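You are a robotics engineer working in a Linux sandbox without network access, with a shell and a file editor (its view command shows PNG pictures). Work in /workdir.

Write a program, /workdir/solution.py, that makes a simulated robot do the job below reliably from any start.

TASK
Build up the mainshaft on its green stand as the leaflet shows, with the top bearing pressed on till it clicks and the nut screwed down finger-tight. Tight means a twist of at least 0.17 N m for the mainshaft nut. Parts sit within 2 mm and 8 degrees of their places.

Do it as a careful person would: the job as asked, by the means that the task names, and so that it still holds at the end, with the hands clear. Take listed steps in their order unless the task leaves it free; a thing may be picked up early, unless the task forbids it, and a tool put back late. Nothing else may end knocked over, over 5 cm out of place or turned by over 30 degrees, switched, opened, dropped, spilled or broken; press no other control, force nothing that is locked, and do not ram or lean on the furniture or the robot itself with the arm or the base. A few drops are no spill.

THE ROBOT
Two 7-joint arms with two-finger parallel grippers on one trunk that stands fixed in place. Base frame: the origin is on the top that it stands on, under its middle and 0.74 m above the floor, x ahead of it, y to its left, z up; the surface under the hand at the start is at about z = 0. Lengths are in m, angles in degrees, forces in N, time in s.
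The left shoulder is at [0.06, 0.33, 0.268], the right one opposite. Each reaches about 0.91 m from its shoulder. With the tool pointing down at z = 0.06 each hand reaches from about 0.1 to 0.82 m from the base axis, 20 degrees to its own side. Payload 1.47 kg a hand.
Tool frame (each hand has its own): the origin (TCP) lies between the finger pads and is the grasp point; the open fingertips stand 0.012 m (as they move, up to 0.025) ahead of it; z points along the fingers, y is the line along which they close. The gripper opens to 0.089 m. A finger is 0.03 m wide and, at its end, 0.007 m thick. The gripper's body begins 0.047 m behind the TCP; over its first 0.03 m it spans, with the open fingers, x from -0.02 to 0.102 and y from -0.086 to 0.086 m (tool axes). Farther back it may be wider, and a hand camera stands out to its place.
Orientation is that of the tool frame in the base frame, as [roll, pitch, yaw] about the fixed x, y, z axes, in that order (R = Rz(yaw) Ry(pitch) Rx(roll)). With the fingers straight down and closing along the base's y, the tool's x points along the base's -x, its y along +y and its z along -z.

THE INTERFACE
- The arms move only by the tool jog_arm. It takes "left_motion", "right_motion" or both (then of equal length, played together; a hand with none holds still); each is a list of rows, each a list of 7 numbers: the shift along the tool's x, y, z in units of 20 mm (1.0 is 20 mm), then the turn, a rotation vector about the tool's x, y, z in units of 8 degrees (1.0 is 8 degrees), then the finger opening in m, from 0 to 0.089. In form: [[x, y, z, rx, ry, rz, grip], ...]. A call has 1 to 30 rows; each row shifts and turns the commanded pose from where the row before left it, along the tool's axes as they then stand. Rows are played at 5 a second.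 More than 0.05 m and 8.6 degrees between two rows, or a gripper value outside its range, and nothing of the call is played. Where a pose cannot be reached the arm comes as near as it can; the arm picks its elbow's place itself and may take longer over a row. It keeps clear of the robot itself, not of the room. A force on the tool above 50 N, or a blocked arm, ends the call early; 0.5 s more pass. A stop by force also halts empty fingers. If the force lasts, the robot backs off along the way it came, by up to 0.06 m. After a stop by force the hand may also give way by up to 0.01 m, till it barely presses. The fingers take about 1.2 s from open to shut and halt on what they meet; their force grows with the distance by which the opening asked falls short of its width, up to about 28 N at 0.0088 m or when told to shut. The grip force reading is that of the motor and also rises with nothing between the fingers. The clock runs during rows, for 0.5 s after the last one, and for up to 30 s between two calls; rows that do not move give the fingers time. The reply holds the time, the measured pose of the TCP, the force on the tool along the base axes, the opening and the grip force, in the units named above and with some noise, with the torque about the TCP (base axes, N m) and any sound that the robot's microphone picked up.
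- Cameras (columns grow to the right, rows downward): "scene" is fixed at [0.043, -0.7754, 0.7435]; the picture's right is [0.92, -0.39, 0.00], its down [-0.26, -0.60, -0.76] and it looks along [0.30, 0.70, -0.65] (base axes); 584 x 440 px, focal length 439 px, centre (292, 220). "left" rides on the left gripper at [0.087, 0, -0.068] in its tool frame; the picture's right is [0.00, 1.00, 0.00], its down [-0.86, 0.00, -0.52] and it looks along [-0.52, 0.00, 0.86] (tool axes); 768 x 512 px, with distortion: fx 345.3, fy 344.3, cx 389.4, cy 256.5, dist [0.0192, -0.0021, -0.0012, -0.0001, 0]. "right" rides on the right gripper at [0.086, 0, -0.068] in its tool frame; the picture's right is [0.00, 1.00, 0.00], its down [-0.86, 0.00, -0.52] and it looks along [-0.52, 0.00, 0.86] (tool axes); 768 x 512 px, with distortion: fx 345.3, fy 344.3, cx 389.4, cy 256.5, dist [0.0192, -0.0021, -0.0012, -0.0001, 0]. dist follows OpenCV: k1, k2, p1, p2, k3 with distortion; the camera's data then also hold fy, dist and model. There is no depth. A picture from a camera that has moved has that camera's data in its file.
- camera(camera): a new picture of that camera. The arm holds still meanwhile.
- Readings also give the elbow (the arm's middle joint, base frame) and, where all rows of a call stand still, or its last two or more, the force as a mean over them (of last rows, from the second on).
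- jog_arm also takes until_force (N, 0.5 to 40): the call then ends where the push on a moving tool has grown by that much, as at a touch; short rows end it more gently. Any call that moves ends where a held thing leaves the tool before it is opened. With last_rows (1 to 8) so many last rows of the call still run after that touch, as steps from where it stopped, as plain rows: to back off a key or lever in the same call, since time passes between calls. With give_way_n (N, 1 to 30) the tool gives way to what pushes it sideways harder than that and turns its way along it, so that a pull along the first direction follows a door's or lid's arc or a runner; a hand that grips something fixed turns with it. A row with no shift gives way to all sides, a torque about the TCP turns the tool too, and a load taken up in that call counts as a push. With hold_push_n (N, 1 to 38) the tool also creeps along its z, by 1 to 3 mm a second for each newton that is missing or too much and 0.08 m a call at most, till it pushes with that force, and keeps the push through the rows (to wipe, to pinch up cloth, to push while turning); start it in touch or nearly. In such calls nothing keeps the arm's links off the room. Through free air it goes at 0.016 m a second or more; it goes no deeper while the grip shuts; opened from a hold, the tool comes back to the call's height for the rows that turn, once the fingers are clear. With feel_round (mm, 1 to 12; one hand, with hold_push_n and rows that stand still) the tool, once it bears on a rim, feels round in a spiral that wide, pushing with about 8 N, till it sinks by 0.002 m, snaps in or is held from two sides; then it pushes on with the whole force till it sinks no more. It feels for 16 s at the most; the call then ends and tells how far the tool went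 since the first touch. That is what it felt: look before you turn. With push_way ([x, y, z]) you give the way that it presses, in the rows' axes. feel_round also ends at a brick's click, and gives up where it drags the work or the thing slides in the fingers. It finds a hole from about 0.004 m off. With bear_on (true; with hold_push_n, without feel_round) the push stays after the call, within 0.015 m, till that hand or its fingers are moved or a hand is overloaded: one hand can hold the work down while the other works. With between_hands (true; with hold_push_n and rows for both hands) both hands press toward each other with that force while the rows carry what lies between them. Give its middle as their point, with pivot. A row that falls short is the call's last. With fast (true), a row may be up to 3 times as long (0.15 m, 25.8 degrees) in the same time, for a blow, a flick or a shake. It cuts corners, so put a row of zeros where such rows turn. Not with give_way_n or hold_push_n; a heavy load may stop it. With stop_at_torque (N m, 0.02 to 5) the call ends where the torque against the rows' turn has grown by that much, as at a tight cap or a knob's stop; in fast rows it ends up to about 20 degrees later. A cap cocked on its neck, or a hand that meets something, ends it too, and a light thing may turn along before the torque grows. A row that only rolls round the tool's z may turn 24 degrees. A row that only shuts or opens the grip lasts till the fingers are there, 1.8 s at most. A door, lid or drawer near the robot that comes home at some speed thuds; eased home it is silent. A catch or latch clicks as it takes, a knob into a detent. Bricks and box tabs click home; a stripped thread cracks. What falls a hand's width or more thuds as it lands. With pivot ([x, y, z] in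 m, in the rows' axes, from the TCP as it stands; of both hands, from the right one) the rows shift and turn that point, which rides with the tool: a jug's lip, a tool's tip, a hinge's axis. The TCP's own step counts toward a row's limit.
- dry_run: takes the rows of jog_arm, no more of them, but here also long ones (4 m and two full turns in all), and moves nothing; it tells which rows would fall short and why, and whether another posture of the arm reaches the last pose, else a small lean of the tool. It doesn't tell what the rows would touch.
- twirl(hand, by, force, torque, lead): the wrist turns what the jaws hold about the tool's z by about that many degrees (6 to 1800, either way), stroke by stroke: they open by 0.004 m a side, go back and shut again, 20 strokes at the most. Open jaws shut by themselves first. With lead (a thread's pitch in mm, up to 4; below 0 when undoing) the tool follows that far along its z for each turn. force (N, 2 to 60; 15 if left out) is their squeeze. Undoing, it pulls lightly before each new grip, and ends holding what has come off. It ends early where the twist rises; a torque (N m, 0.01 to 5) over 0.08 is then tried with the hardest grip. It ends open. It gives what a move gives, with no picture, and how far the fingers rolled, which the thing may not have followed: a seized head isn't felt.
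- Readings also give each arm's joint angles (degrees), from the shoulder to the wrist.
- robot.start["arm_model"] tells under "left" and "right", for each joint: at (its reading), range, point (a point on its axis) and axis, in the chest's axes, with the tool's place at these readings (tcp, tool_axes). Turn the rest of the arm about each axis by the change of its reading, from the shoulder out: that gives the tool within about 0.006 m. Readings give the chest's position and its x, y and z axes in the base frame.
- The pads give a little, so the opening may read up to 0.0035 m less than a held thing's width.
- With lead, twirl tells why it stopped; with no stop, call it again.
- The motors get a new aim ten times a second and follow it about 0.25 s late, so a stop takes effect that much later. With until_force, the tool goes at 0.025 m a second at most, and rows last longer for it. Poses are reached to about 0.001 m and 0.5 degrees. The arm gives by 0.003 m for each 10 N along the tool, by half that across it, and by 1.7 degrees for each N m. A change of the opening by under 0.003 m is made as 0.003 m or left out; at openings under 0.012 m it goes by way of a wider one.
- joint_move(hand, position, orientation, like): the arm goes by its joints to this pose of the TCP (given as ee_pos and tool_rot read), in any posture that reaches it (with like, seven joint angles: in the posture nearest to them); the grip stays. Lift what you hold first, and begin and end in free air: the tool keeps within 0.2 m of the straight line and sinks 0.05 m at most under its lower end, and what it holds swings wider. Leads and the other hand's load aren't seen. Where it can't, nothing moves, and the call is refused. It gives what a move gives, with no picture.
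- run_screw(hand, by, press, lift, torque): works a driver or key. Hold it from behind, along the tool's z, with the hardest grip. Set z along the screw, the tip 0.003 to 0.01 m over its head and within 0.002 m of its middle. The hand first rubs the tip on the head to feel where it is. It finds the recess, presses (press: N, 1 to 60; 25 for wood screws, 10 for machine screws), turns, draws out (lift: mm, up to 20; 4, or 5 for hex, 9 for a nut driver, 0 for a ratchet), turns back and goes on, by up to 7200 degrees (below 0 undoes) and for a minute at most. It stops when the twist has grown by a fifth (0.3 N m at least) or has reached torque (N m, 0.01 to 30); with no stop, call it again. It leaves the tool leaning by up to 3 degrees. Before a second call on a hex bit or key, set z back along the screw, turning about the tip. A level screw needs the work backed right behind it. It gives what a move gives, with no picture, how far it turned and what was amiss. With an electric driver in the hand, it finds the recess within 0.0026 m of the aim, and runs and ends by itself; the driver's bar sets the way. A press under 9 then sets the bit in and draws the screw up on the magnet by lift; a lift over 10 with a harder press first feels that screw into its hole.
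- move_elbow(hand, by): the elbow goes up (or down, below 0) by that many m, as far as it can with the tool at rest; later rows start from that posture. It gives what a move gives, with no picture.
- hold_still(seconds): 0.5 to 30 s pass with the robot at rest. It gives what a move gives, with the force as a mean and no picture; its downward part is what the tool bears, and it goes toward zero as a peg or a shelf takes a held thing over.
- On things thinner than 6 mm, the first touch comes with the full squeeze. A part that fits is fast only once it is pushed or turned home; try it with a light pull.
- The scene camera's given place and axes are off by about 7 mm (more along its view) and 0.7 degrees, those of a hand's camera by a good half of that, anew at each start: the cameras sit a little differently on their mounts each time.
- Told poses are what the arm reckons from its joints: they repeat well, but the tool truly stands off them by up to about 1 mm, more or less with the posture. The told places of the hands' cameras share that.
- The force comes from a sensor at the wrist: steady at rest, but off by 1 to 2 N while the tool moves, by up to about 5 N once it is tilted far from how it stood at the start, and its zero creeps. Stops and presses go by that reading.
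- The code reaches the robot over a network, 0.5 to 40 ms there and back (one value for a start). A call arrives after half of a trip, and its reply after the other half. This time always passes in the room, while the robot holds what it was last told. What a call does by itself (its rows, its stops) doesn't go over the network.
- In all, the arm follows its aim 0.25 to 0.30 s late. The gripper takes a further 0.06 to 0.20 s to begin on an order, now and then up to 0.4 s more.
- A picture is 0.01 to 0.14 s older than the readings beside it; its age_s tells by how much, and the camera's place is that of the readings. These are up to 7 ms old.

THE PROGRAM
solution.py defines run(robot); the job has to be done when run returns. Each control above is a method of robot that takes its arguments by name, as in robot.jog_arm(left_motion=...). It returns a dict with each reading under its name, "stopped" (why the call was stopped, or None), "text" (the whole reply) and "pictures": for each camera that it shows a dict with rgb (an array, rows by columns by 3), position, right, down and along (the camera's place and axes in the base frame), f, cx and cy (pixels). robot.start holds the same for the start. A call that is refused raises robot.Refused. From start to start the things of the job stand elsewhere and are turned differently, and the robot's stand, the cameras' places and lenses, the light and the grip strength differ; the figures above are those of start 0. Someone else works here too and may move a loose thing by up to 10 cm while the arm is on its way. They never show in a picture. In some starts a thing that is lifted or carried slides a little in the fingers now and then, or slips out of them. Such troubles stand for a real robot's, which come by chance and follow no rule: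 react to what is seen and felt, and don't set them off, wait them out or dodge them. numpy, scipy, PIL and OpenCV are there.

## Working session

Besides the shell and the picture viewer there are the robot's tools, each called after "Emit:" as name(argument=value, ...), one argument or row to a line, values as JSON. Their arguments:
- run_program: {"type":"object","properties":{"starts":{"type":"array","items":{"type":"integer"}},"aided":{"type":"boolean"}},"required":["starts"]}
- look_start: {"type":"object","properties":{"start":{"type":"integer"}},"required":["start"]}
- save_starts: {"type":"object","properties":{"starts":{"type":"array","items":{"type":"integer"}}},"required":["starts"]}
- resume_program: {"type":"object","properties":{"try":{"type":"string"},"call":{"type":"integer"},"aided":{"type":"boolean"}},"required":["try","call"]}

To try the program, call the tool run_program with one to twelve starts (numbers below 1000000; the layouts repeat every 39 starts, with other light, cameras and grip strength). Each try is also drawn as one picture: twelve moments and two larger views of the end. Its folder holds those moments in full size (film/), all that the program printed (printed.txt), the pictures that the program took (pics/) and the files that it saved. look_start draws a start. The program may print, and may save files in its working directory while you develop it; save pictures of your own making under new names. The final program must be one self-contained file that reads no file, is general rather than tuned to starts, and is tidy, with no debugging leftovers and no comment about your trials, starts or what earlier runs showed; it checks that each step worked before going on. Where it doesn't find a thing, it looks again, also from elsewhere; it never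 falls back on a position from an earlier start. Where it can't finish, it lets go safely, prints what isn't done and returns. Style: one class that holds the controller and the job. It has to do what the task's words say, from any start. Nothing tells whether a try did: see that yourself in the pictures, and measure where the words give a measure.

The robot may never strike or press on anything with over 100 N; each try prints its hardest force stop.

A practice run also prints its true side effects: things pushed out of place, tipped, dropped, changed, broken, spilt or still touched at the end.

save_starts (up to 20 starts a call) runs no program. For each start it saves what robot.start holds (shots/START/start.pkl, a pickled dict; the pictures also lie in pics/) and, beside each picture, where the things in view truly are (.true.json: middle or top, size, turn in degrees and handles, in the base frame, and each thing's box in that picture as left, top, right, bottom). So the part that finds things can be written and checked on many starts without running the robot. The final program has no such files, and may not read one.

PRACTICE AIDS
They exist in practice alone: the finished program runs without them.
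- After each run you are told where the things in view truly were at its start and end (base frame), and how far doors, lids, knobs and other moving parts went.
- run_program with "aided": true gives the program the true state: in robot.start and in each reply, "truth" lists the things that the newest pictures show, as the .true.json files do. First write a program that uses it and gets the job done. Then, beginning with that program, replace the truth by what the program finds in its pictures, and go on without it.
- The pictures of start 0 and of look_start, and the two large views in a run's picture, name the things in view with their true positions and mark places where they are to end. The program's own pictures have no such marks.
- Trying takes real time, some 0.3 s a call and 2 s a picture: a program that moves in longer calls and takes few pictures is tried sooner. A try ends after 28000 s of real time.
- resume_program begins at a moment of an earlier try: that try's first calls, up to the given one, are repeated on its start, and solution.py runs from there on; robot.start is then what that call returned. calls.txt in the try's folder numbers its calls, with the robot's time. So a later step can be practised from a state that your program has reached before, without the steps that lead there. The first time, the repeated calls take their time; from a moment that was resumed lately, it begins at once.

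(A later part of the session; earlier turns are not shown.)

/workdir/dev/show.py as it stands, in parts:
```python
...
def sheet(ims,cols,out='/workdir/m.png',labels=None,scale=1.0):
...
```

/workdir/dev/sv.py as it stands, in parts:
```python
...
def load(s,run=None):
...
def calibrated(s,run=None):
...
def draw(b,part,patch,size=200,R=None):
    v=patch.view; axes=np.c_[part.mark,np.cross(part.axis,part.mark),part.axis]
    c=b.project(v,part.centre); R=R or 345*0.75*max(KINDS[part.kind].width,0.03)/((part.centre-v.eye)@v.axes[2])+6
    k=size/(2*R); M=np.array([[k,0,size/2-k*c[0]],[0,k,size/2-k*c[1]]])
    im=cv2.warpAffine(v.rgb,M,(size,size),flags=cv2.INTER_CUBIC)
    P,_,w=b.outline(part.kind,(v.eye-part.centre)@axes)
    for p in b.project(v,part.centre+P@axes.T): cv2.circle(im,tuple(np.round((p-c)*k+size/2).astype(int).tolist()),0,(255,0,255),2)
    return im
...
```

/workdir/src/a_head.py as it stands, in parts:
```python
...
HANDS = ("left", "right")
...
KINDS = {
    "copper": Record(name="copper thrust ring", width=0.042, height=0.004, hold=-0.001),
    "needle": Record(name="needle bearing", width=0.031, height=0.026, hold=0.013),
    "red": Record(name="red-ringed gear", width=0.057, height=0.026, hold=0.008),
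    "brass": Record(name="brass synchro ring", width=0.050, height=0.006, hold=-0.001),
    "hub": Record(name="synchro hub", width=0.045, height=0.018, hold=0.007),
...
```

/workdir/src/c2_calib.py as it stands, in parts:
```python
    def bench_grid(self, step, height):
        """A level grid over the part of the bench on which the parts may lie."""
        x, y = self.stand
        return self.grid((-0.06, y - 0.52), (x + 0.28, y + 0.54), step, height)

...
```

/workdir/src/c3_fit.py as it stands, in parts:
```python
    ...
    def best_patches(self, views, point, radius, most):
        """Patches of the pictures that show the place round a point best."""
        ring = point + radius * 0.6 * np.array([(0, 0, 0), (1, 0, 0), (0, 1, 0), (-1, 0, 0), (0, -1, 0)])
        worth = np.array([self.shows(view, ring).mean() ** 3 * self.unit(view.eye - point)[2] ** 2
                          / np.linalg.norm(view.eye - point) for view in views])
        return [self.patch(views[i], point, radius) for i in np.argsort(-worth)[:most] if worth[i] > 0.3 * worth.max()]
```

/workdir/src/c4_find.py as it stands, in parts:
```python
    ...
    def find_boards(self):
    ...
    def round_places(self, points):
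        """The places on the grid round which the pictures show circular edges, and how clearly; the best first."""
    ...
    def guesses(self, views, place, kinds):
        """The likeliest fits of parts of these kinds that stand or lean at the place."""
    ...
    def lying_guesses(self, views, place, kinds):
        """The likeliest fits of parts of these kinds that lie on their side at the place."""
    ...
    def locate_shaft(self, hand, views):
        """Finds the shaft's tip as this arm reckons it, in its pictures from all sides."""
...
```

```bash
cd /workdir; cat src/c3_fit.py src/c4_find.py
```

```text
    # --------------------------------------------------------- fitting part shapes

    @staticmethod
    def edge_field(rgb, blur=0.6, faint=0.018):
        """Where an image has edges, and their direction as the cosine and sine of twice the angle."""
        smooth = cv2.GaussianBlur(rgb.astype(np.float32), (0, 0), blur)
        grey = smooth.mean(axis=2)
        dx, dy = (cv2.Scharr(1.8 * smooth - 0.8 * grey[..., None], -1, x, 1 - x, scale=1 / 32) for x in (1, 0))
        xx, yy, xy = ((a * b).mean(axis=2) for a, b in ((dx, dx), (dy, dy), (dx, dy)))
        strongest = cv2.dilate(xx + yy, np.ones((2 * round(blur) + 1,) * 2))
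        least = (faint * (grey + 10)) ** 2 / (blur + 0.4) + 2 * np.percentile((xx + yy)[::2, ::2], 35)
        return (np.dstack([xx - yy, 2 * xy]) / (strongest + least)[..., None]).astype(np.float32)

    def patch(self, view, point, radius):
        """The edges of a picture round a point: sharp, a little blurred, and much blurred."""
        scale = view.focal[0] / max((point - view.eye) @ view.axes[2], 0.04)
        middle, size = self.project(view, point), np.array(view.rgb.shape[1::-1])
        low = np.clip(middle - 1.4 * radius * scale, 0, size - 8).astype(int)
        high = np.clip(middle + 1.4 * radius * scale, low + 8, size).astype(int)
        rgb = view.rgb[low[1]:high[1], low[0]:high[0]]
        sharp, smooth = self.edge_field(rgb), self.edge_field(rgb, 0.4 + 0.0007 * scale)
        return Record(view=view, corner=low, scale=scale,
                      fields=(1.5 * cv2.GaussianBlur(sharp, (0, 0), 0.5), 1.15 * smooth,
                              0.5 * smooth + cv2.GaussianBlur(smooth, (0, 0), 0.001 * scale)))

    @staticmethod
    def outline(kind, eye):
        """Points, directions and weights of the edges that show from the eye, from the part's middle."""
        rings, circles = (np.array(table, float) for table in SHAPES[kind])
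        eye = eye * 1000 + (0, 0, rings[:, 3].max() / 2)
        around = np.tile(np.radians(np.arange(5, 360, 10)), len(circles))
        radius, height, weight = circles.repeat(36, axis=0).T
        facing = np.where((kind == "nut") & (radius > 10), (around // (np.pi / 3) + 0.5) * np.pi / 3, around)
        radius = radius / np.cos(around - facing)
        points = np.c_[radius * np.cos(around), radius * np.sin(around), height]
        ways = np.c_[-np.sin(facing), np.cos(facing), 0 * facing]
        _, wall, bottom, top = rings[0]
        aside = np.hypot(*eye[:2])
        sides = np.arctan2(eye[1], eye[0]) + np.arccos(min(wall / aside, 1)) * np.array([-1, 1])
        if kind == "nut":
            sides, wall = np.radians(np.arange(0, 360, 60)), wall / np.cos(np.pi / 6)
        lines = [(wall * np.cos(side), wall * np.sin(side), z) for side in sides for z in np.linspace(bottom, top, 9)[1::2]]
        points, ways = np.vstack([points, lines]), np.vstack([ways, np.tile(UP, (len(lines), 1))])
        weight = np.r_[weight, np.full(len(lines), (top - bottom) / 10 * aside / np.linalg.norm(eye))]
        rays = (eye - points) / np.linalg.norm(eye - points, axis=1, keepdims=True)
        ahead = points[:, None] + rays[:, None] * np.array([-1.5, 1, 2, 3, 5, 7, 10, 13, 17, 21, 25, 30])[:, None]
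        out, up = np.hypot(ahead[..., :1], ahead[..., 1:2]), ahead[..., 2:]
        solid = ((out > rings[:, 0] + 0.2) & (out < rings[:, 1] - 0.2) & (up > rings[:, 2]) & (up < rings[:, 3])).any(axis=2)
        free, weight = ~solid[:, 1:].any(axis=1), weight * np.where(solid[:, 0] & (kind in BLACK), 0.4, 1)
        return (points[free] - (0, 0, rings[:, 3].max() / 2)) / 1000, ways[free], weight[free]

    def agreement(self, part, patches, steps, level):
        """How well the pictures' edges follow the part's after each small shift and turn of the part.

        Also gives the quadratic form that tells how far a step moves the edges.
        """
        axes = np.c_[part.mark, np.cross(part.axis, part.mark), part.axis]
        total, weights, form = np.zeros(len(steps)), 0.0, np.zeros((6, 6))
        for patch in patches:
            view = patch.view
            points, ways, weight = self.outline(part.kind, (view.eye - part.centre) @ axes)
            arms, ways = points @ axes.T, ways @ axes.T
            shown = self.shows(view, part.centre + arms)
            arms, ways, weight = arms[shown], ways[shown], weight[shown]
            pixels = self.project(view, part.centre + arms + 1e-4 * np.eye(4, 3, -1)[:, None])
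            slope = (pixels[1:] - pixels[0]).transpose(1, 2, 0) / 1e-4
            x, y = self.unit(np.einsum("nij,nj->ni", slope, ways)).T
            slope = np.concatenate([slope, np.cross(arms[:, None], slope)], axis=2)
            moved = (steps @ slope.reshape(-1, 6).T).reshape(len(steps), -1, 2) + (pixels[0] - patch.corner)
            wanted = weight[:, None] * np.c_[y * y - x * x, -2 * x * y]
            total += self.sample(patch.fields[level], moved).reshape(len(steps), -1) @ wanted.ravel()
            across = (slope[:, 0] * y[:, None] - slope[:, 1] * x[:, None]) / patch.scale
            form, weights = form + across.T @ (across * weight[:, None]), weights + weight.sum()
        return total / max(weights, 25), form / max(weights, 25)

    def fit(self, part, patches, spread, frame=np.eye(3), rounds=9, tries=200):
        """The part, shifted and turned till its edges lie on those of the pictures, with their agreement.

        The spread tells how far off it may be along the frame's axes (m) and about them (radians).
        """
        part = Record(**vars(part))
        basis = np.kron(np.eye(2), frame.T) * np.array(spread)[:, None]
        gone, steps = np.zeros(6), self.random.standard_normal((3 * tries, 6))
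        for size in 0.0007 * 0.7 ** np.arange(rounds):
            level = 2 if size > 0.0004 else int(size > 0.0002 or part.kind == "hub")
            steps[0] = 0
            scores, form = self.agreement(part, patches, steps @ basis, level)
            order = np.argsort(0.004 * ((gone + steps) ** 2).sum(axis=1) - scores)
            step, part.score = steps[order[0]], scores[order[0]]
            gone, turn = gone + step, Rotation.from_rotvec((step @ basis)[3:]).as_matrix()
            part.centre, part.axis, part.mark = part.centre + (step @ basis)[:3], turn @ part.axis, turn @ part.mark
            scatter = np.linalg.cholesky(np.linalg.inv(3 * np.eye(6) + basis @ form @ basis.T / size ** 2))
            parents = steps[order[self.random.exponential(tries / 40, tries).astype(int) % tries]]
            steps = parents - step + self.random.standard_normal((tries, 6)) @ scatter.T * 0.7
        return part

    def best_patches(self, views, point, radius, most):
        """Patches of the pictures that show the place round a point best."""
        ring = point + radius * 0.6 * np.array([(0, 0, 0), (1, 0, 0), (0, 1, 0), (-1, 0, 0), (0, -1, 0)])
        worth = np.array([self.shows(view, ring).mean() ** 3 * self.unit(view.eye - point)[2] ** 2
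                          / np.linalg.norm(view.eye - point) for view in views])
        return [self.patch(views[i], point, radius) for i in np.argsort(-worth)[:most] if worth[i] > 0.3 * worth.max()]

    # ------------------------------------------------------------- finding things

    def mosaic(self, views, points, measure):
        """What the measure gives for the pictures as they lie on a grid, averaged; and how well each cell is seen."""
        total, weights = 0.0, 0.0
        for view in views:
            flat, seen = self.from_above(view, view.rgb, points)
            weight = seen * np.maximum(self.unit(view.eye - points)[..., 2] - 0.55, 0) ** 2
            if weight.any():
                total, weights = total + weight * measure(view, flat, seen), weights + weight
        return total / (weights + np.full(points.shape[:2], 0.01)), weights

    def find_boards(self):
        def wood(view, flat, _):
            return np.linalg.norm(self.tint(view, cv2.blur(flat, (2, 2)))[..., :2] - WOOD, axis=2) < 0.13

        points = self.bench_grid(0.002, BOARD)
        mask = cv2.morphologyEx((self.mosaic(self.views, points, wood)[0] > 0.5).astype(np.uint8),
                                cv2.MORPH_OPEN, np.ones((7, 7)))
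        self.boards = []
        for outline in cv2.findContours(mask, cv2.RETR_EXTERNAL, cv2.CHAIN_APPROX_SIMPLE)[0]:
            (column, row), sides, angle = cv2.minAreaRect(outline)
            if min(sides) > 80:
                self.boards.append(Record(centre=points[0, 0, :2] + 0.002 * np.array([row, column]), yaw=-angle,
                                          half=0.001 * (np.array(sides[::-1]) + 1)))

    def round_places(self, points):
        """The places on the grid round which the pictures show circular edges, and how clearly; the best first."""
        x, y = np.meshgrid(*[np.arange(-16.0, 17)] * 2)
        square = np.maximum(x * x + y * y, 1)
        rings = [np.exp(-(np.sqrt(square) - radius) ** 2) for radius in np.arange(4, 16, 1.25)]

        def roundness(view, flat, seen):
            field = self.edge_field(flat, faint=0.06) * seen[..., None]
            along, across = cv2.split(field)
            answers = [cv2.filter2D(along, -1, ring * (x * x - y * y) / square / ring.sum())
                       + cv2.filter2D(across, -1, ring * 2 * x * y / square / ring.sum()) for ring in rings]
            return cv2.dilate(np.linalg.norm(np.maximum(answers, 0), axis=0), np.ones((3, 3)))

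        votes = cv2.GaussianBlur(self.mosaic(self.views, points, roundness)[0], (0, 0), 1.5)
        peaks = (votes == cv2.dilate(votes, np.ones((11, 11)))) & (votes > 0.15)
        return sorted(zip(points[peaks], votes[peaks]), key=lambda pair: -pair[1])

    def miscolour(self, part, patches):
        """How far the colour of the part's top is from that of its kind; a glint may have paled it."""
        radius, height, red, blue, darkest, brightest = FACES[part.kind]
        around = np.radians(np.arange(0, 360, 15))[:, None]
        ring = (part.centre + (height / 1000 - KINDS[part.kind].height / 2) * part.axis
                + radius / 1000 * (np.cos(around) * part.mark + np.sin(around) * np.cross(part.axis, part.mark)))
        tints = np.array([np.median(self.tint(p.view, self.sample(p.view.rgb, self.project(p.view, ring))), axis=0)
                          for p in patches])
        paled = np.linspace(0, 1.15, 24)
        allowed = paled >= np.interp(tints[:, 2:], (-0.1, 0.5), (0.65, 0))
        off = np.linalg.norm(tints[:, None, :2] - paled[:, None] * (red, blue), axis=2) + 9 * ~allowed
        glint = 0.7 if len(patches) < 3 else 0
        return (max(np.median(off.min(axis=1)) - 0.08, 0) + 0.5 * max(darkest - np.median(tints[:, 2]), 0)
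                + 0.5 * max(tints[:, 2].min() - brightest - glint, 0))

    def judged(self, part, patches):
        """The part with its score lessened where its colour or its height over the ground is amiss."""
        kind = KINDS[part.kind]
        lowest = part.centre[2] - (kind.height * abs(part.axis[2]) + kind.width * np.hypot(*part.axis[:2])) / 2
        afloat = max(lowest - self.ground_height(part.centre[None])[0] - 0.004 - PEDESTAL * (kind.height < 0.008), -0.005 - lowest, 0)
        part.raw = part.score, self.miscolour(part, patches) if abs(part.axis[2]) > 0.5 else 0, afloat  # DEBUG
        part.score = part.score - 40 * afloat - (self.miscolour(part, patches) if abs(part.axis[2]) > 0.5 else 0)
        return part

    def guesses(self, views, place, kinds):
        """The likeliest fits of parts of these kinds that stand or lean at the place."""
        patches = self.best_patches(views, place, 0.042, 5)
        ground, found = self.ground_height(place[None])[0], []
        for name in kinds if patches else ():
            kind = KINDS[name]
            middle = np.r_[place[:2], ground + kind.height / 2 + 0.007 * (kind.height < 0.008)]
            part = Record(kind=name, centre=middle, axis=UP, mark=np.array([1.0, 0, 0]))
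            part = self.fit(part, patches[:3], (0.003, 0.003, 0.002, 0.12, 0.12, 0.3), rounds=4, tries=120)
            found.append(self.judged(part, patches))
        return [self.refit(part, patches, ((0.002, 0.1), (0.003, 0.25)))
                for part in sorted(found, key=lambda part: -part.score)[:4] if part.score > 0.2]

    def lying_guesses(self, views, place, kinds):
        """The likeliest fits of parts of these kinds that lie on their side at the place."""
        patches, found = self.best_patches(views, place, 0.042, 5), []
        for name in kinds if patches else ():
            middle = np.r_[place[:2], self.ground_height(place[None])[0] + KINDS[name].width / 2]
            starts = [self.fit(Record(kind=name, centre=middle, axis=axes[:, 0], mark=axes[:, 1]), patches[:3],
                               (0.004, 0.004, 0.001, 0.03, 0.03, 0.2), rounds=4, tries=120)
                      for axes in (self.turn(UP, yaw) for yaw in range(0, 360, 30))]
            found.append(self.refit(max(starts, key=lambda part: part.score), patches, ((0.002, 0.1),)))
        return found

    def refit(self, part, patches, doubts):
        """The best of several fits, one for each doubt about the part's place (m) and lean (radians)."""
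        fits = [self.fit(part, patches, (shift, shift, shift, lean, lean, 0.25)) for shift, lean in doubts]
        return max((self.judged(fit, patches) for fit in fits), key=lambda fit: fit.score)

    def find_parts(self):
        """Finds the parts that are still needed in the pictures of the bench."""
        places = [(place, min(roundness, 0.7)) for place, roundness in self.round_places(self.bench_grid(0.002, 0.022))
                  if np.linalg.norm(place[:2] - self.stand) > 0.036]
        guesses, self.parts = [], []
        for guess, count in ((self.guesses, len(self.needed) + 8), (self.lying_guesses, len(self.needed) + 20)):
            sure = [part for part in self.parts if part.score > 0.58 - 0.12 * (part.kind == "hub")]
            kinds = Counter(self.needed) - Counter(part.kind for part in sure)
            for place, roundness in places[:count]:
                if self.stands_apart(place, sure):
                    guesses += [(part.score + 0.5 * roundness, part) for part in guess(self.views, place, kinds)]
            self.parts = []
            for merit, part in sorted(guesses, key=lambda pair: -pair[0]):
                if (merit > 0.5 and self.stands_apart(part.centre, self.parts)
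                        and sum(other.kind == part.kind for other in self.parts) < self.needed.count(part.kind)):
                    self.parts.append(part)
        for part in self.parts:
            self.set_level(part)

    @staticmethod
    def stands_apart(place, parts):
        return all(np.linalg.norm((place - part.centre)[:2]) > KINDS[part.kind].width / 2 + 0.005 for part in parts)

    def set_level(self, part, eye=None):
        """Takes a part that hardly leans as level, and as resting on the ground or the pedestal just under it."""
        if self.angle(part.axis, UP) < 7:
            part.axis, part.mark = UP, self.unit(part.mark * (1, 1, 0))
            ground, height = self.ground_height(part.centre[None])[0], KINDS[part.kind].height
            errors = np.array([0, ground, BOARD + PEDESTAL * (height < 0.008)]) + height / 2 - part.centre[2]
            error, ray = errors[np.argmin(np.abs(errors))], UP if eye is None else eye - part.centre
            part.centre = part.centre + (abs(error) < 0.0035) * error * ray / ray[2]

    def find_clutter(self):
        """Marks what else stands on the bench, and the bare places on which a part can be put down."""
        def strange(view, flat, _):
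            tint = self.tint(view, flat)
            rough = cv2.blur(np.abs(tint[..., 2] - cv2.blur(tint[..., 2], (3, 3))), (3, 3))
            return (np.linalg.norm(tint[..., :2] - on_board[..., None] * WOOD, axis=2) > 0.12) | (rough > 0.06)

        points = self.bench_grid(0.004, 0.012)
        on_board = self.ground_height(points) > 0
        odd, weights = self.mosaic(self.views, points, strange)
        known = np.minimum(self.room_distance(points), self.post_distance(points, self.part_posts()))
        edges = cv2.morphologyEx(on_board.astype(np.uint8), cv2.MORPH_GRADIENT, np.ones((5, 5))) > 0
        on_plate = (np.abs(points[..., :2] - self.stand) < 0.06).all(axis=-1)
        other = ndimage.binary_opening((odd > 0.6) & (known > 0.015) & ~edges & ~on_plate, np.ones((2, 2)))
        spots = points[::2, ::2][other[::2, ::2]]
        self.clutter = np.c_[spots[:, :2], np.tile((0.005, 0.085), (len(spots), 1))]
        room = 0.004 * ndimage.distance_transform_edt(np.pad((odd < 0.4) & (weights > 0.05) & ~edges & ~on_plate, 1))
        self.bare = points[::6, ::6][room[1:-1:6, 1:-1:6] > 0.042]
        self.dbg = odd, other, room[1:-1, 1:-1] > 0.042  # DEBUG

    def locate_shaft(self, hand, views):
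        """Finds the shaft's tip as this arm reckons it, in its pictures from all sides."""
        tip = Record(kind="tip", centre=np.r_[self.stand, SHAFT_TOP - 0.01], axis=UP, mark=np.array([1.0, 0, 0]))
        patches = [self.patch(Record(**{**vars(view), "blockers": NOTHING}), tip.centre, 0.035) for view in views]
        fits = [self.fit(tip, patches, (0.006, 0.006, 0.0007, 1e-4, 1e-4, 1e-4), tries=300) for _ in range(4)]
        tip = max(fits, key=lambda fit: fit.score)
        print("tip", hand, (tip.centre * 1000).round(1), [round(f.score, 2) for f in fits])  # DEBUG
        if tip.score < 0.35:
            raise RuntimeError("the shaft's tip was not found")
        self.arms[hand].shaft = self.stand = tip.centre[:2]

    def survey(self, height=0.3):
        """Looks the bench over with both hands; a hand that does so for the first time also checks its camera."""
        self.views = []
        cells = self.bench_grid(0.03, 0.015)[2:-1, 1:-1].reshape(-1, 3)
        for hand, arm in sorted(self.arms.items(), key=lambda item: self.parked(item[0])):
            self.park(HANDS[hand == "left"])
            circle = self.circle_shaft(hand) if arm.grey is None else []
            views = circle + self.look_over(hand, cells[cells[:, 1] * arm.side < 0.04], height, 8)
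            if arm.grey is None and len(views) > 2:
                self.calibrate(hand, views, len(circle))
                if circle:
                    self.locate_shaft(hand, circle)
            self.views += views if arm.grey is not None else []
        self.study()

    def study(self):
        self.find_boards()
        self.find_parts()
        self.find_clutter()

    def sight(self, hand, part, doubts):
        """Takes a close picture of a part and sets its pose right; tells whether it is still there."""
        patch = self.patch(self.picture(hand), part.centre, 0.05)
        fit = self.refit(part, [patch], doubts)
        self.report_fit("sight", fit, patch)  # DEBUG
        if fit.score < 0.42 - 0.08 * (part.kind == "hub"):
            return False
        self.set_level(fit, patch.view.eye)
        vars(part).update(vars(fit))
        return True

    def measure_held(self, hand):
        """Finds how the held part sits between the fingers."""
        held, (place, axes) = self.arms[hand].held, self.pose(hand)
        part = Record(kind=held.kind, centre=place + axes @ held.centre, axis=axes @ held.axis, mark=axes @ held.mark)
        view = self.picture(hand)
        view.blockers = NOTHING
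        patches = [self.patch(view, part.centre, 0.045)]
        near, *far = [self.fit(part, patches, (shift, 0.0004, shift, 0.008, lean, 0.02), axes)
                      for shift, lean in ((0.001, 0.03), (0.003, 0.1), (0.006, 0.2), (0.006, 0.2), (0.008, 0.4))]
        far = max(far, key=lambda fit: fit.score)
        fit = far if far.score > near.score + 0.06 else near
        self.report_fit("held%s" % ("" if fit is near else " FAR"), fit, patches[0])  # DEBUG
        if fit.score < 0.3:
            raise RuntimeError(f"the {KINDS[held.kind].name} does not sit well in the fingers")
        ray = self.unit(fit.centre - view.eye)
        centre = fit.centre + (fit is near) * 0.5 * ray * (ray @ (part.centre - fit.centre))
        held.centre, held.mark = axes.T @ (centre - place) * (1, 0, 1), axes.T @ fit.mark
        held.axis = self.unit(axes.T @ fit.axis * (1, 0, 1))

    def find_on_shaft(self, hand, name, seat):
        """The part of this kind that a picture shows on the shaft, at or over its seat."""
        arm, kind = self.arms[hand], KINDS[name]
        view = self.picture(hand)
        view.blockers = (np.array([(*arm.shaft, z) for z in np.arange(0.06, SHAFT_TOP - 0.005, 0.004)]),)
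        view.blockers += (np.where(view.blockers[0][:, 2] < SPLINE_TOP, 0.012, 0.0075),)
        fits = []
        for underside in np.arange(seat, SHAFT_TOP + 0.004, 0.008):
            part = Record(kind=name, centre=np.r_[arm.shaft, underside + kind.height / 2], axis=UP, mark=np.array([1.0, 0, 0]))
            patches = [self.patch(view, part.centre, 0.04)]
            fits.append(self.fit(part, patches, (0.0006, 0.0006, 0.003, 0.04, 0.04, 0.3), rounds=6, tries=100))
            fits[-1].score -= self.miscolour(fits[-1], patches)
        self.dbg = fits  # DEBUG
        best = max(fits, key=lambda fit: fit.score + 0.06 * (fit is fits[0]))
        self.report_fit("on shaft", best, self.patch(view, best.centre, 0.04))  # DEBUG
        return best
```

```bash
cd /workdir; cat src/d_grasp.py src/e_job.py
```

```text
    # ------------------------------------------------------------ choosing grasps

    def ground_height(self, points):
        """Height of the bench, of a board or of the stand's plate under these points."""
        slabs = self.boards + ([Record(centre=self.stand, yaw=0.0, half=0.05)] if self.stand is not None else [])
        height = np.zeros(points.shape[:-1])
        for slab in slabs:
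            local = (points[..., :2] - slab.centre) @ self.turn(UP, slab.yaw)[:2, :2]
            height[(np.abs(local) < slab.half + 0.004).all(axis=-1)] = BOARD + 0.001 * (slab.centre is self.stand)
        return height

    def grasp_pose(self, part, yaw, pitch, spare):
        """The tool pose whose fingers close across the part, or None where the ground is in their way."""
        kind = KINDS[part.kind]
        if abs(part.axis[2]) < 0.5:
            bearing = np.degrees(np.arctan2(part.axis[1], part.axis[0]))
            upright, period, point, most = np.eye(3), 180, part.centre - 0.008 * UP, 0.012
        else:
            axis = part.axis * np.sign(part.axis[2])
            upright, point = self.swing(UP, axis), part.centre + (kind.hold - kind.height / 2) * axis
            flat = upright.T @ part.mark
            bearing, period = (np.degrees(np.arctan2(flat[1], flat[0])) + 90, 60) if part.kind == "nut" else (yaw, 1)
            most = 0.6 * (kind.height - kind.hold) + 0.0003
        yaw = bearing + period * round((yaw - bearing) / period)
        axes, reach = upright @ self.down(yaw, pitch), self.tip_reach(kind.width)
        place = point - axes @ (np.clip(pitch * 0.0004, -0.007, 0.007), 0, reach)
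        corners = place + np.array([(x, side * (kind.width / 2 + y), reach) for x in (-0.015, 0, 0.015)
                                    for y in (0.002, 0.005 + spare / 2) for side in (-1, 1)]) @ axes.T
        lift = max(0.0, (self.ground_height(corners) + 0.001 - corners[:, 2]).max())
        return Record(place=place + lift * UP, axes=axes, yaw=yaw, pitch=pitch, spare=spare,
                      cost=abs(pitch) / 60 + 250 * lift) if lift < most else None

    def reach_plans(self, hand, poses, opening, part=None, swivels=(0,), wrists=(0,), back=0.08, ahead=0.003,
                    way=None):
        """Ways for this hand to come straight in to one of these poses, the best first."""
        if not poses:
            return []
        places, axes = np.array([p.place for p in poses]), np.array([p.axes for p in poses])
        ways = self.unit(UP - axes[:, :, 2]) if way is None else np.tile(way, (len(poses), 1))
        near, soft = np.full((2, len(poses)), 1.0)
        for distance in (0, 0.015, 0.04, back):
            balls, radii = self.hand_balls(hand, places + distance * ways, axes, opening, with_load=False)
            gaps = np.minimum(self.room_distance(balls), self.post_distance(balls, self.part_posts(part))) - radii
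            bulk = radii > 0.01
            gaps[:, bulk] = np.minimum(gaps[:, bulk], balls[:, bulk, 2] - radii[bulk] - BOARD)
            near = np.minimum(near, gaps.min(axis=1))
            soft = np.minimum(soft, (self.post_distance(balls, self.clutter) - radii).min(axis=1))
        kept = np.flatnonzero(near > 0.002)
        if not len(kept):
            return []
        q, index = self.postures(hand, places[kept], axes[kept], swivels, wrists)
        index = kept[index]
        hover, gap = q, np.full(len(q), 1.0)
        for distance in np.linspace(-ahead, back, 4):
            if not len(q):
                return []
            hover, valid = self.solve(hand, places[index] + distance * ways[index], axes[index], hover, rounds=6)
            gap = np.minimum(gap, self.clearance(hand, hover, opening))
            valid &= gap > 0.003
            q, hover, gap, index = q[valid], hover[valid], gap[valid], index[valid]
        plans = []
        for posture, above, room, i in zip(q, hover, gap, index):
            cost = (2 * np.exp(-near[i] / 0.004) + 3 * np.exp(-room / 0.012) + np.clip(0.01 - soft[i], 0, 0.03) * 60
                    + poses[i].cost + max(posture[1], 0) / 100
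                    + abs(posture[2]) / 80 + abs(posture[4]) / 200 + abs(posture[6]) / 1000
                    + np.maximum(np.abs(posture[[3, 4, 6]]) - (168, 100, 140), 0).sum() / 30)
            plans.append(Record(**{**vars(poses[i]), "cost": cost}, hand=hand, hover=above, way=ways[i], back=back,
                                opening=opening))
        return sorted(plans, key=lambda plan: plan.cost)

    def grasp_plans(self, part, pitches=(0, 8, 15, -15, -28, -40, -55)):
        """Ways to take a part, the best first; awkward ones are only sought where plain ones fail."""
        width = KINDS[part.kind].width
        self.free_ahead = part.centre[0] + width / 2 + 0.018
        plans = []
        for some, swivels, wrists, spare, good in (
                (pitches[:1], (0,), (0,), 0.018, 0.6), (pitches[1:], (0,), (0, -70, 70), 0.018, 1.8),
                (pitches, (-30, 30, -60, 60), (0, -90, 90), 0.018, 3.0), (pitches, (0, -45, 45), (0,), 0.007, 0)):
            poses = [self.grasp_pose(part, yaw, pitch, spare) for yaw in range(0, 360, 15) for pitch in some]
            poses = list({(round(pose.yaw) % 360, pose.pitch): pose for pose in poses if pose}.values())
            for hand, arm in self.arms.items():
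                if np.linalg.norm((part.centre - arm.point[0])[:2]) < 0.8:
                    for plan in self.reach_plans(hand, poses, width + spare, part, swivels, wrists):
                        plan.cost += 0.3 * (plan.pitch != 0) + 0.5 * (not arm.over_shaft) + 1.0 * (spare < 0.01)
                        plans.append(plan)
            plans.sort(key=lambda plan: plan.cost)
            if plans and plans[0].cost < good:
                break
        return plans

    def level_poses(self, held, middle, yaws):
        """Tool poses that hold the part level with its middle at this point."""
        poses = []
        for yaw in yaws:
            axes = self.swing(self.down(yaw) @ held.axis, UP) @ self.down(yaw)
            poses.append(Record(place=middle - axes @ held.centre, axes=axes, cost=0.0))
        return poses

    def shaft_plans(self, hand, held, low):
        """Ways to lower a held part onto the shaft, down to this height of its middle."""
        arm = self.arms[hand]
        poses = self.level_poses(held, np.r_[arm.shaft, SHAFT_TOP + 0.004], range(0, 360, 20))
        for swivels in ((0,), (-30, 30, -60, 60)):
            plans = self.reach_plans(hand, poses, 0.05, swivels=swivels, back=0.05, ahead=SHAFT_TOP - low, way=UP)
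            if plans:
                break
        for plan in plans:
            plan.cost += max(abs(plan.hover[6]) - 60, 0) / 50 + np.abs(plan.hover - self.joints(hand)).max() / 300
        return sorted(plans, key=lambda plan: plan.cost)

    # ------------------------------------------------------------ handling parts

    def go_to(self, plans):
        """Takes a hand to the start of the first of these plans that works, and returns that plan."""
        tried = []
        for plan in plans:
            if len(tried) < 8 and all(np.abs(plan.hover - q).max() > 25 or plan.hand != hand for hand, q in tried):
                tried.append((plan.hand, plan.hover))
                if self.park(HANDS[plan.hand == "left"]) and self.travel(plan.hand, plan.hover):
                    rows = self.rows(plan.hand, plan.place, plan.axes, plan.opening, 0.01)
                    if not self.robot.dry_run(**{plan.hand + "_motion": rows}).get(plan.hand + " hand would fall short"):
                        return plan
                    print("short", plan.hand, plan.hover.round())  # DEBUG
        return None

    def holds(self, hand):
        """Whether the fingers are shut on something as wide as the held part."""
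        width = KINDS[self.arms[hand].held.kind].width
        return self.state[hand + "_grasp_force"] > 10 and abs(self.state[hand + "_gripper_width"] - width) < 0.0045

    def take(self, part):
        """Picks a part up; returns the hand that holds it, or None."""
        kind = KINDS[part.kind]
        for _ in range(4):
            plan = self.go_to(self.grasp_plans(part))
            if plan is None:
                raise RuntimeError(f"the {kind.name} is out of reach")
            hand, arm = plan.hand, self.arms[plan.hand]
            for back in (0.035, 0.012):
                if not self.sight(hand, part):
                    self.parts.remove(part)
                    return None
                pose = self.grasp_pose(part, plan.yaw, plan.pitch, plan.spare)
                if (pose is None or np.linalg.norm(pose.place - plan.place) > 0.008
                        or np.abs(pose.axes - plan.axes).max() > 0.15):
                    break
                if not self.move(hand, pose.place + (back + kind.height - kind.hold) * plan.way, pose.axes,
                                 plan.opening, stride=0.025):
                    break
            else:
                self.close_on(hand, part, pose)
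                self.move(hand, arm.aim[0] + 0.02 * plan.way, stride=0.01)
                if self.holds(hand) and self.move(hand, plan.place + plan.back * plan.way, stride=0.02) and self.holds(hand):
                    self.parts.remove(part)
                    return hand
                self.let_go(hand, plan.opening)
            self.move(hand, plan.place + plan.back * plan.way, plan.axes)
        return None

    def close_on(self, hand, part, pose):
        """Feels its way down round the part and shuts the fingers."""
        kind, arm = KINDS[part.kind], self.arms[hand]
        growth = self.tip_reach(kind.width) - self.tip_reach(arm.opening)
        thin = kind.height < 0.008 and part.centre[2] - self.ground_height(part.centre[None])[0] < kind.height
        if not self.move(hand, pose.place - thin * (growth + 0.004) * UP, stride=0.01, until_force=5):
            self.move(hand, arm.aim[0] + (growth + 0.0005) * UP)
        self.move(hand, opening=kind.width - 0.012)
        place, axes = self.pose(hand)
        axis = axes.T @ part.axis
        arm.held = Record(kind=part.kind, centre=axes.T @ (part.centre - place) * (1, 0, 1),
                          axis=self.unit(axis * (1, 0, 1)), mark=axes.T @ part.mark)

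    def let_go(self, hand, opening):
        self.move(hand, opening=opening)
        self.arms[hand].held = None

    def hang_over_shaft(self, hand, seat):
        """Brings the held part over the shaft, level and centred; tells whether it is still held."""
        arm = self.arms[hand]
        kind = KINDS[arm.held.kind]
        plan = self.go_to(self.shaft_plans(hand, arm.held, max(seat, 0.13) + kind.height / 2))
        if plan is None:
            raise RuntimeError(f"the {kind.name} cannot be brought to the shaft")
        if not self.holds(hand) or not self.measure_held(hand):
            return False
        axes = self.swing(arm.aim[1] @ arm.held.axis, UP) @ arm.aim[1]
        self.move_exactly(hand, self.on_shaft(hand, SHAFT_TOP + 0.004, axes), axes)
        return self.holds(hand)

    def on_shaft(self, hand, underside, axes):
        """Where the TCP stands when the held part is on the shaft with its underside at this height."""
        arm = self.arms[hand]
        return np.r_[arm.shaft, underside + KINDS[arm.held.kind].height / 2] - axes @ arm.held.centre

    def underside(self, hand):
        """The height of the held part's underside."""
        place, axes = self.pose(hand)
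        held = self.arms[hand].held
        return (place + axes @ held.centre)[2] - KINDS[held.kind].height / 2

    def lower(self, hand, underside):
        """Lowers the held part along the shaft till it touches; tells whether it got down."""
        arm = self.arms[hand]
        self.move(hand, self.on_shaft(hand, underside, arm.aim[1]), stride=0.01, until_force=5)
        self.report(f"lower {underside*1000:.1f} -> {self.underside(hand)*1000:.1f}", hand)  # DEBUG
        return self.underside(hand) < underside + 0.003

    def mesh_splines(self, hand, underside):
        """Feels at three angles how deep the part sinks on the pointed splines, and turns it to the gaps."""
        first, heights, gap = self.arms[hand].aim[1], [self.underside(hand)], 0.0
        for trial, twist in enumerate((20, -20, 0, 3, -3)):
            if trial == 2:
                gap = np.degrees(np.angle(-np.array(heights) @ np.exp(2j * np.pi * np.array([0, 1, -1]) / 3))) / 6
            self.move(hand, self.on_shaft(hand, SPLINE_TOP + 0.004, self.arms[hand].aim[1]))
            axes = self.turn(UP, gap + twist) @ first
            self.move_exactly(hand, self.on_shaft(hand, SPLINE_TOP + 0.004, axes), axes)
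            if self.lower(hand, underside) or not self.holds(hand):
                return
            heights.append(self.underside(hand))

    def slip_on(self, hand, seat):
        """Leads the held part down the shaft as far as the palm allows."""
        arm = self.arms[hand]
        slope = -arm.held.axis[2]
        room = (arm.held.centre[2] + PALM - 0.008 * np.sqrt(1 - slope ** 2)) / slope - 0.004
        deepest = max(seat - 0.002, SHAFT_TOP - room - KINDS[arm.held.kind].height / 2)
        if not self.lower(hand, deepest) and arm.held.kind in SPLINED:
            self.mesh_splines(hand, deepest)

    def leave_shaft(self, hand):
        arm = self.arms[hand]
        width = KINDS[arm.held.kind].width
        self.let_go(hand, width + 0.012)
        self.move(hand, np.r_[arm.aim[0][:2], SHAFT_TOP + 0.03], opening=max(arm.opening, 0.06))
```

```bash
cd /workdir; for f in offline truth show sv ident close x2 x3; do echo "#### $f"; cat dev/$f.py; done; ls runs | tail -30
```

```text
#### offline
import sys,pickle,types,time; sys.path.insert(0,'/workdir/dev')
import numpy as np
from truth import *
src=''.join(open(f'/workdir/src/{f}').read() for f in sorted(__import__('os').listdir('/workdir/src')) if f.endswith('.py'))
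exec(compile(src,'src','exec'),globals())
class Fake:
    class Refused(Exception): pass
    def __init__(s,st): s.start=st
def truth_part(t):
    return Record(kind=SHORT[t['name']],centre=np.array(t['centre']),axis=UP.copy(),mark=np.array([np.cos(np.radians(t['yaw'])),np.sin(np.radians(t['yaw'])),0]),tilt=t['tilt'])
def builder(s):
    b=MainshaftBuilder(Fake(pickle.load(open(f'/workdir/shots/{s%39}/start.pkl','rb'))))
    return b
#### truth
import json,numpy as np
SHORT={'copper thrust ring':'copper','needle bearing':'needle','red-ringed gear':'red','brass synchro ring':'brass','synchro hub':'hub','grooved shift sleeve':'shift','blue-ringed gear':'blue','yellow-ringed gear':'yellow','distance sleeve':'spacer','green-ringed gear':'green','mainshaft bearing':'bearing','black lock washer':'washer','mainshaft nut':'nut'}
def things(s):
    T={}
    for c in ['scene','left','right']:
        for t in json.load(open(f'/workdir/shots/{s%39}/pics/000_{c}.true.json'))['things']:
            T[(t['name'],tuple(t['centre']))]=t
    return list(T.values())
def shaft(s):
    T=things(s); c=[t for t in T if t['name'].startswith('copper')][0]['centre']; b=sorted([t['centre'] for t in T if t['name'].startswith('brass sy')],key=lambda c:c[1])
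    w=[t for t in T if t['name'].startswith('black')][0]['centre']
    x=(c[0]+.04+b[1][0]+.04+w[0]-.045+b[0][0]-.045)/4; y=(c[1]+b[1][1])/2
    if s%39==29: return np.array([.28,.1])
    if s%39==33: return np.array([.28,-.4])
    return np.array([round((x-.03)/.05)*.05+.03,round(y/.05)*.05])
#### show
import numpy as np, cv2
def sheet(ims,cols,out='/workdir/m.png',labels=None,scale=1.0):
    ims=[cv2.resize(i,None,fx=scale,fy=scale,interpolation=cv2.INTER_AREA if scale<1 else cv2.INTER_CUBIC) if scale!=1 else i.copy() for i in ims]
    H=max(i.shape[0] for i in ims);W=max(i.shape[1] for i in ims)
    m=np.zeros((H*((len(ims)+cols-1)//cols),W*cols,3),np.uint8)
    for k,i in enumerate(ims):
        if i.ndim==2: i=np.dstack([i]*3)
        i=np.ascontiguousarray(np.clip(i,0,255).astype(np.uint8))
        if labels:
            for n,t in enumerate(str(labels[k]).split('\n')):
                cv2.putText(i,t,(2,11+11*n),0,0.38,(0,0,0),3); cv2.putText(i,t,(2,11+11*n),0,0.38,(255,255,0),1)
        m[k//cols*H:k//cols*H+i.shape[0],k%cols*W:k%cols*W+i.shape[1]]=i
    cv2.imwrite(out,m[...,::-1])
#### sv
import glob
from offline import *
def load(s,run=None):
    f=sorted(glob.glob(f'/workdir/runs/{run or "*"}_start{s}/survey.pkl'))[-1]
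    d=pickle.load(open(f,'rb'))
    b=builder(s); b.stand=d['stand']; b.views=d['views']
    T={}
    for v in b.views:
        for t in v.truth or []: T[(t['name'],tuple(np.round(t['centre'],3)))]=t
    for t in things(s): T[(t['name'],tuple(np.round(t['centre'],3)))]=t
    b.truth=list(T.values())
    return b
import os
def calibrated(s,run=None):
    f=sorted(glob.glob(f'/workdir/runs/{run or "*"}_start{s}/survey.pkl'))[-1].replace('survey.pkl','mounts.pkl')
    b=load(s,run)
    if not os.path.exists(f):
        for h in HANDS:
            V=sorted([v for v in b.views if v.hand==h],key=lambda v:v.tag!='circle'); n=sum(v.tag=='circle' for v in V)
            if V: b.calibrate(h,V,n if '017_' not in f else 0)
        pickle.dump({h:b.arms[h].mount for h in HANDS},open(f,'wb'))
    for h,m in pickle.load(open(f,'rb')).items(): b.arms[h].mount=m
    for h in HANDS:
        V=[v for v in b.views if v.hand==h]
        if V: b.arms[h].grey=b.bench_grey(V)
    for v in b.views: v.eye,v.axes=b.mounted(v,b.arms[v.hand].mount)
    return b
def draw(b,part,patch,size=200,R=None):
    v=patch.view; axes=np.c_[part.mark,np.cross(part.axis,part.mark),part.axis]
    c=b.project(v,part.centre); R=R or 345*0.75*max(KINDS[part.kind].width,0.03)/((part.centre-v.eye)@v.axes[2])+6
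    k=size/(2*R); M=np.array([[k,0,size/2-k*c[0]],[0,k,size/2-k*c[1]]])
    im=cv2.warpAffine(v.rgb,M,(size,size),flags=cv2.INTER_CUBIC)
    P,_,w=b.outline(part.kind,(v.eye-part.centre)@axes)
    for p in b.project(v,part.centre+P@axes.T): cv2.circle(im,tuple(np.round((p-c)*k+size/2).astype(int).tolist()),0,(255,0,255),2)
    return im
def closeups(b,f):
    out=[]
    for e in pickle.load(open(f,'rb')):
        shot=e['pic']
        v=Record(hand=e['hand'],rgb=np.asarray(shot['rgb']),told=(np.array(shot["position"]), np.array([shot["right"], shot["down"], shot["along"]])),focal=np.array([shot["f"], shot["fy"]]), centre=np.array([shot["cx"], shot["cy"]]),dist=np.array(shot["dist"]),blockers=(np.zeros((0,3)),np.zeros(0)),e=e)
        v.eye,v.axes=b.mounted(v,b.arms[v.hand].mount); out.append(v)
    return out
#### ident
import sys,os; os.environ['OMP_NUM_THREADS']=os.environ['OPENBLAS_NUM_THREADS']='1'; sys.path.insert(0,'/workdir/dev')
from sv import *
cv2.setNumThreads(1)
np.set_printoptions(suppress=True,precision=1,linewidth=220)
for s in map(int,sys.argv[1:]):
    b=calibrated(s); t0=time.time()
    for h in HANDS:
        C=[v for v in b.views if v.hand==h and v.tag=='circle']
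        if C: b.locate_shaft(h,C)
    b.study()
    T=[t for t in b.truth if t['name'] in SHORT]; out=[]
    for p in b.parts:
        t=min(T,key=lambda t:np.linalg.norm(p.centre-t['centre'])); d=(p.centre-t['centre'])*1000
        if SHORT[t['name']]!=p.kind or np.linalg.norm(d)>3 or abs(b.angle(p.axis,UP)-t['tilt'])>6 or p.score<0.55: out.append('%s/%s %s %.0f/%.0f %.2f'%(p.kind,SHORT[t['name']],d,b.angle(p.axis,UP),t['tilt'],p.score))
    print(s,shaft(s)*1000,len(b.parts),out,'clutter',len(b.clutter),'bare',len(b.bare),round(time.time()-t0))
    odd,other,room=b.dbg; np.save(f'/tmp/cl{s}.npy',np.dstack([other*255,odd*200,room*200])[::-1,::-1])
#### close
import sys; sys.path.insert(0,'/workdir/dev')
from sv import *
np.set_printoptions(suppress=True,precision=1,linewidth=220)
b=calibrated(23)
V=closeups(b,'/workdir/runs/015_start23/log.pkl')+closeups(b,'/workdir/runs/014_start23/log.pkl')
for kind in KINDS:
    out=[]
    for v in V:
        if v.e['tag'] not in('sight '+kind,'held '+kind): continue
        T=[t for t in v.e['truth'] if SHORT.get(t['name'])==kind]
        if not T: continue
        t=min(T,key=lambda t:np.linalg.norm(t['centre']-v.e['pose'][0]))
        if np.linalg.norm(t['centre']-v.e['pose'][0])>0.12: continue
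        p=truth_part(t); P=[b.patch(v,p.centre,0.045)]; R=[]
        for _ in range(6):
            q=truth_part(t); q.centre=q.centre+b.random.normal(0,0.002,3); T_=Rotation.from_rotvec(b.random.normal(0,0.07,3)).as_matrix(); q.axis=T_@q.axis; q.mark=T_@q.mark
            f=b.fit(q,P,(.003,.003,.003,.1,.1,.2)); d=(f.centre-t['centre'])*1000; ray=b.unit(f.centre-v.eye)
            R.append((d@ray,np.linalg.norm(d-(d@ray)*ray),b.angle(f.axis,UP)-t['tilt'],f.score))
        R=np.array(R); m=np.median(R,axis=0); bad=(R[:,3]<R[:,3].max()-0.06).sum()
        out.append('%s %.1f/%.1f %.1f %.0fd %.2f%s'%(v.e['tag'][0],m[0],R[:,0].std(),m[1],m[2],m[3],'!'*bad))
    print(kind,' | '.join(out))
#### x2

# ---- aided job
import sys, pickle, time
sys.path.insert(0,'/workdir/dev')
import truth as TR
class X(MainshaftBuilder):
    def report(s,tag,h):
        r=s.state; st=r['stopped']
        if st: st='TOUCH' if 'as much as was asked' in st else st
        ex=[l for l in r['text'].split('\n') if not any(l.startswith(k) for k in ('time','left_','right_','chest','left joints','right joints','stopped','hardest','stops so'))]
        print(' ',tag,h[0],' '.join('%.1f'%(v*1000) for v in r[h+'_ee_pos']),st or '','F',r[h+'_force'],r[h+'_torque'][2],'w',r[h+'_gripper_width'],r[h+'_grasp_force'],ex or '')
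    def cam(s,h,tag):
        r=s.robot.camera(camera=h); s.log.append(dict(tag=tag,hand=h,pic=r['pictures'][h],truth=r['truth'],pose=s.pose(h),q=s.joints(h),opening=s.state[h+'_gripper_width'],held=s.arms[h].held and dict(vars(s.arms[h].held)))); return r['truth']
    def sight(s,h,part):
        T=s.cam(h,'sight '+part.kind)
        T=[t for t in T if TR.SHORT.get(t['name'])==part.kind and t['centre'][2]<0.05]
        if not T: return True
        t=min(T,key=lambda t:np.linalg.norm(t['centre']-part.centre))
        if np.linalg.norm(t['centre']-part.centre)>0.002: print('  moved',t)
        part.centre=np.array(t['centre']); part.mark=s.turn(UP,t['yaw'])[:,0]
        return True
    def measure_held(s,h):
        held=s.arms[h].held
        T=[t for t in s.cam(h,'held '+held.kind) if TR.SHORT.get(t['name'])==held.kind and t['centre'][2]>0.2]
        if not T: return False
        p,R=s.pose(h); c=R.T@(T[0]['centre']-p)
        print('  held',(held.centre*1000).round(1),(c*1000).round(1),T[0]['tilt'])
        if np.linalg.norm(c-held.centre)>0.002: held.centre=c*(1,0,1)
        return True
    def go(s,start):
        s.log=[]
        s.stand=S=TR.shaft(start)
        s.parts=[Record(kind=TR.SHORT[t['name']],centre=np.array(t['centre']),axis=UP.copy(),mark=s.turn(UP,t['yaw'])[:,0]) for t in TR.things(start) if t['name'] in TR.SHORT]
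        s.boards=[Record(centre=np.array(t['centre'][:2]),yaw=t['yaw'],half=0.125) for t in TR.things(start) if 'board' in t['name']]
        for h in HANDS:
            s.park(h); s.arms[h].shaft=S
            s.arms[h].over_shaft=s.shaft_plans(h,Record(centre=np.array([0,0,0.02]),axis=-UP),0.14)
        for kind,seat in STEPS:
            K=KINDS[kind]
            part=next(p for p in s.parts if p.kind==kind)
            print('==',kind,s.state['time'])
            h=s.take(part); arm=s.arms[h]
            if not s.hang_over_shaft(h,seat): s.report('lost',h); return
            s.slip_on(h,seat)
            if kind=='bearing':
                for f in (15,25,37):
                    s.note(s.robot.jog_arm(**{h+'_motion':[[0,0,0,0,0,0,arm.opening]]*15},hold_push_n=f)); s.report('press%d bottom %.1f'%(f,s.underside(h)*1000),h)
                    arm.aim=s.pose(h)
                    if 'click' in s.state['text']: break
            if kind=='nut':
                for k in range(5):
                    s.note(s.robot.twirl(hand=h,by=1800,lead=1.5,torque=0.25,force=20)); s.report('twirl',h)
                    print([(t['centre'],t['yaw'],t['tilt'],t['foot_top_z']) for t in s.cam(h,'twirled') if 'mainshaft nut' in t['name']],s.state['time'])
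                    if 'twist' in s.state['text']: break
                arm.aim=s.pose(h)
            s.leave_shaft(h)
            s.stack_top=max(s.stack_top,seat+K.height)
            T=s.cam(h,'placed '+kind)
            print('  ->',[(t['centre'],t['tilt'],t['yaw'],t['foot_top_z']) for t in T if np.hypot(*(t['centre'][:2]-S))<0.03 and TR.SHORT.get(t['name'])==kind][-1:],'seat',seat,s.sounds); s.sounds=''
            s.move(h,arm.aim[0]+0.03*UP)
        for h in HANDS: s.park(h)
def run(robot):
    import os
    x=X(robot)
    try: x.go(int(os.getcwd().split('start')[-1]))
    finally: pickle.dump(x.log,open('log.pkl','wb')); print('\n'*3000)
#### x3

# ---- survey data
import sys, pickle, time
sys.path.insert(0,'/workdir/dev')
import truth as TR
class Spy:
    def __init__(s,r): s.r=r; s.start=r.start; s.Refused=r.Refused; s.truth=None
    def camera(s,**k):
        x=s.r.camera(**k); s.truth=x.get('truth'); return x
    def __getattr__(s,n): return getattr(s.r,n)
class X(MainshaftBuilder):
    def picture(s,h):
        v=MainshaftBuilder.picture(s,h); v.truth=s.robot.truth; v.q=s.joints(h); v.tag=s.tag; s.log.append(v); return v
    def go(s,start):
        s.log=[]; s.tag='stand'; t0=time.time()
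        s.find_stand(); print('stand',s.stand.round(3),TR.shaft(start).round(2),len(s.log))
        for h in HANDS:
            arm=s.arms[h]
            print(h,s.park(HANDS[h=='left']))
            s.tag='circle'; n=len(s.circle_shaft(h))
            cells=s.grid((0,s.stand[1]-0.48),(s.stand[0]+0.24,s.stand[1]+0.49),0.03,0.015).reshape(-1,3)
            cells=cells[cells[:,1]*arm.side<0.04]
            s.tag='survey'; m=len(s.look_over(h,cells,0.3,7)); print(h,n,m,s.state['time'],round(time.time()-t0))
def run(robot):
    import os
    x=X(Spy(robot))
    try: x.go(int(os.getcwd().split('start')[-1]))
    finally: pickle.dump(dict(views=x.log,stand=x.stand),open('survey.pkl','wb')); print('\n'*3000)
003_start8
004_start0
005_start8
006_start23
007_start23
008_start32
009_start23
010_start23
011_start23
012_start23
013_start23
014_start23
015_start23
016_start23
017_start1
017_start17
017_start28
017_start29
017_start4
017_start9
018_start11
018_start23
018_start42
018_start44
018_start47
018_start51
018_start61
018_start72
```

```bash
cd /workdir; cat > dev/dump.py <<'EOF'
import sys,os; os.environ['OMP_NUM_THREADS']=os.environ['OPENBLAS_NUM_THREADS']='1'; sys.path.insert(0,'/workdir/dev')
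from sv import *
cv2.setNumThreads(1)
np.set_printoptions(suppress=True,precision=1,linewidth=220)
for s in map(int,sys.argv[1:]):
    b=calibrated(s); t0=time.time()
    for h in HANDS:
        C=[v for v in b.views if v.hand==h and v.tag=='circle']
        if C: b.locate_shaft(h,C)
    b.find_boards()
    places=[(p,r) for p,r in b.round_places(b.bench_grid(0.002,0.022)) if np.linalg.norm(p[:2]-b.stand)>0.036]
    T=[t for t in b.truth if t['name'] in SHORT]
    G=[]
    for i,(p,r) in enumerate(places[:30]):
        t=min(T,key=lambda t:np.linalg.norm((p-t['centre'])[:2])); d=np.linalg.norm((p-t['centre'])[:2])
        true=(SHORT[t['name']],t['tilt']) if d<0.02 else None
        up=b.guesses(b.views,p,KINDS) if i<23 else []
        ly=b.lying_guesses(b.views,p,['needle','nut','spacer','hub']) if (true is None or true[1]>20) else []
        G.append((p,r,true,up,ly))
    pickle.dump(G,open(f'/tmp/G{s}.pkl','wb'))
    print(s,round(time.time()-t0))
EOF
(python dev/dump.py 1 4 9 17 28 29 >/tmp/o0.txt 2>&1 &) ; python dev/dump.py 23 72 61 42 44 47 51 > /tmp/o1.txt 2>&1; sleep 5; grep -v tip /tmp/o0.txt /tmp/o1.txt
```

```text
/tmp/o0.txt:1 19
/tmp/o0.txt:4 16
/tmp/o0.txt:9 15
/tmp/o0.txt:17 18
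/tmp/o0.txt:28 17
/tmp/o0.txt:29 19
/tmp/o1.txt:23 18
/tmp/o1.txt:72 16
/tmp/o1.txt:61 17
/tmp/o1.txt:42 17
/tmp/o1.txt:44 18
/tmp/o1.txt:47 16
/tmp/o1.txt:51 18
```

```bash
cd /workdir; cat > /tmp/a.py <<'EOF'
import sys; sys.path.insert(0,'/workdir/dev')
from sv import *
from show import sheet
ims=[];labs=[]
for s in (1,4,9,17,28,29,23,72,61,42,44,47,51):
    G=pickle.load(open(f'/tmp/G{s}.pkl','rb')); b=calibrated(s)
    tr=[(r,max([g.score for g in up if g.kind==t[0]],default=0),t) for p,r,t,up,ly in G if t]
    print(s,'true min r',' '.join('%s:%.2f/%.2f'%(t[0],r,sc) for r,sc,t in tr if r<0.55 or sc<0.5))
    fa=[(r,max(up,key=lambda g:g.score)) for p,r,t,up,ly in G if not t and up]
    print('   false up',' '.join('%s:%.2f/%.2f'%(g.kind,r,g.score) for r,g in fa if r+g.score>0.72))
    for p,r,t,up,ly in G:
        for g in ly:
            if g.score>0.58 or (t and t[1]>60 and g.kind==t[0]):
                P=b.best_patches(b.views,g.centre,0.04,1)
                ims.append(draw(b,g,P[0],120)); labs.append('%d %s\n%.2f r%.2f %s'%(s,g.kind,g.score,r,'T' if t else ''))
print(len(ims)); sheet(ims[:96],12,labels=labs[:96])
EOF
python /tmp/a.py
```

```text
1 true min r hub:0.62/0.49 needle:0.58/0.48
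   false up 
4 true min r 
   false up spacer:0.40/0.39
9 true min r needle:0.52/0.65 nut:0.52/0.57
   false up 
17 true min r hub:0.71/0.49 needle:0.45/0.36
   false up needle:0.52/0.34
28 true min r 
   false up 
29 true min r spacer:0.53/0.65
   false up washer:0.57/0.29 needle:0.54/0.41 spacer:0.41/0.36
23 true min r 
   false up nut:0.61/0.28 needle:0.39/0.51
72 true min r 
   false up needle:0.58/0.26
61 true min r 
   false up 
42 true min r 
   false up nut:0.48/0.25 needle:0.41/0.50
44 true min r hub:0.59/0.49
   false up needle:0.47/0.45 needle:0.45/0.33 nut:0.41/0.31
47 true min r red:0.95/0.00
   false up washer:0.48/0.30 needle:0.46/0.33
51 true min r hub:0.54/0.28
   false up needle:0.58/0.43
26
```

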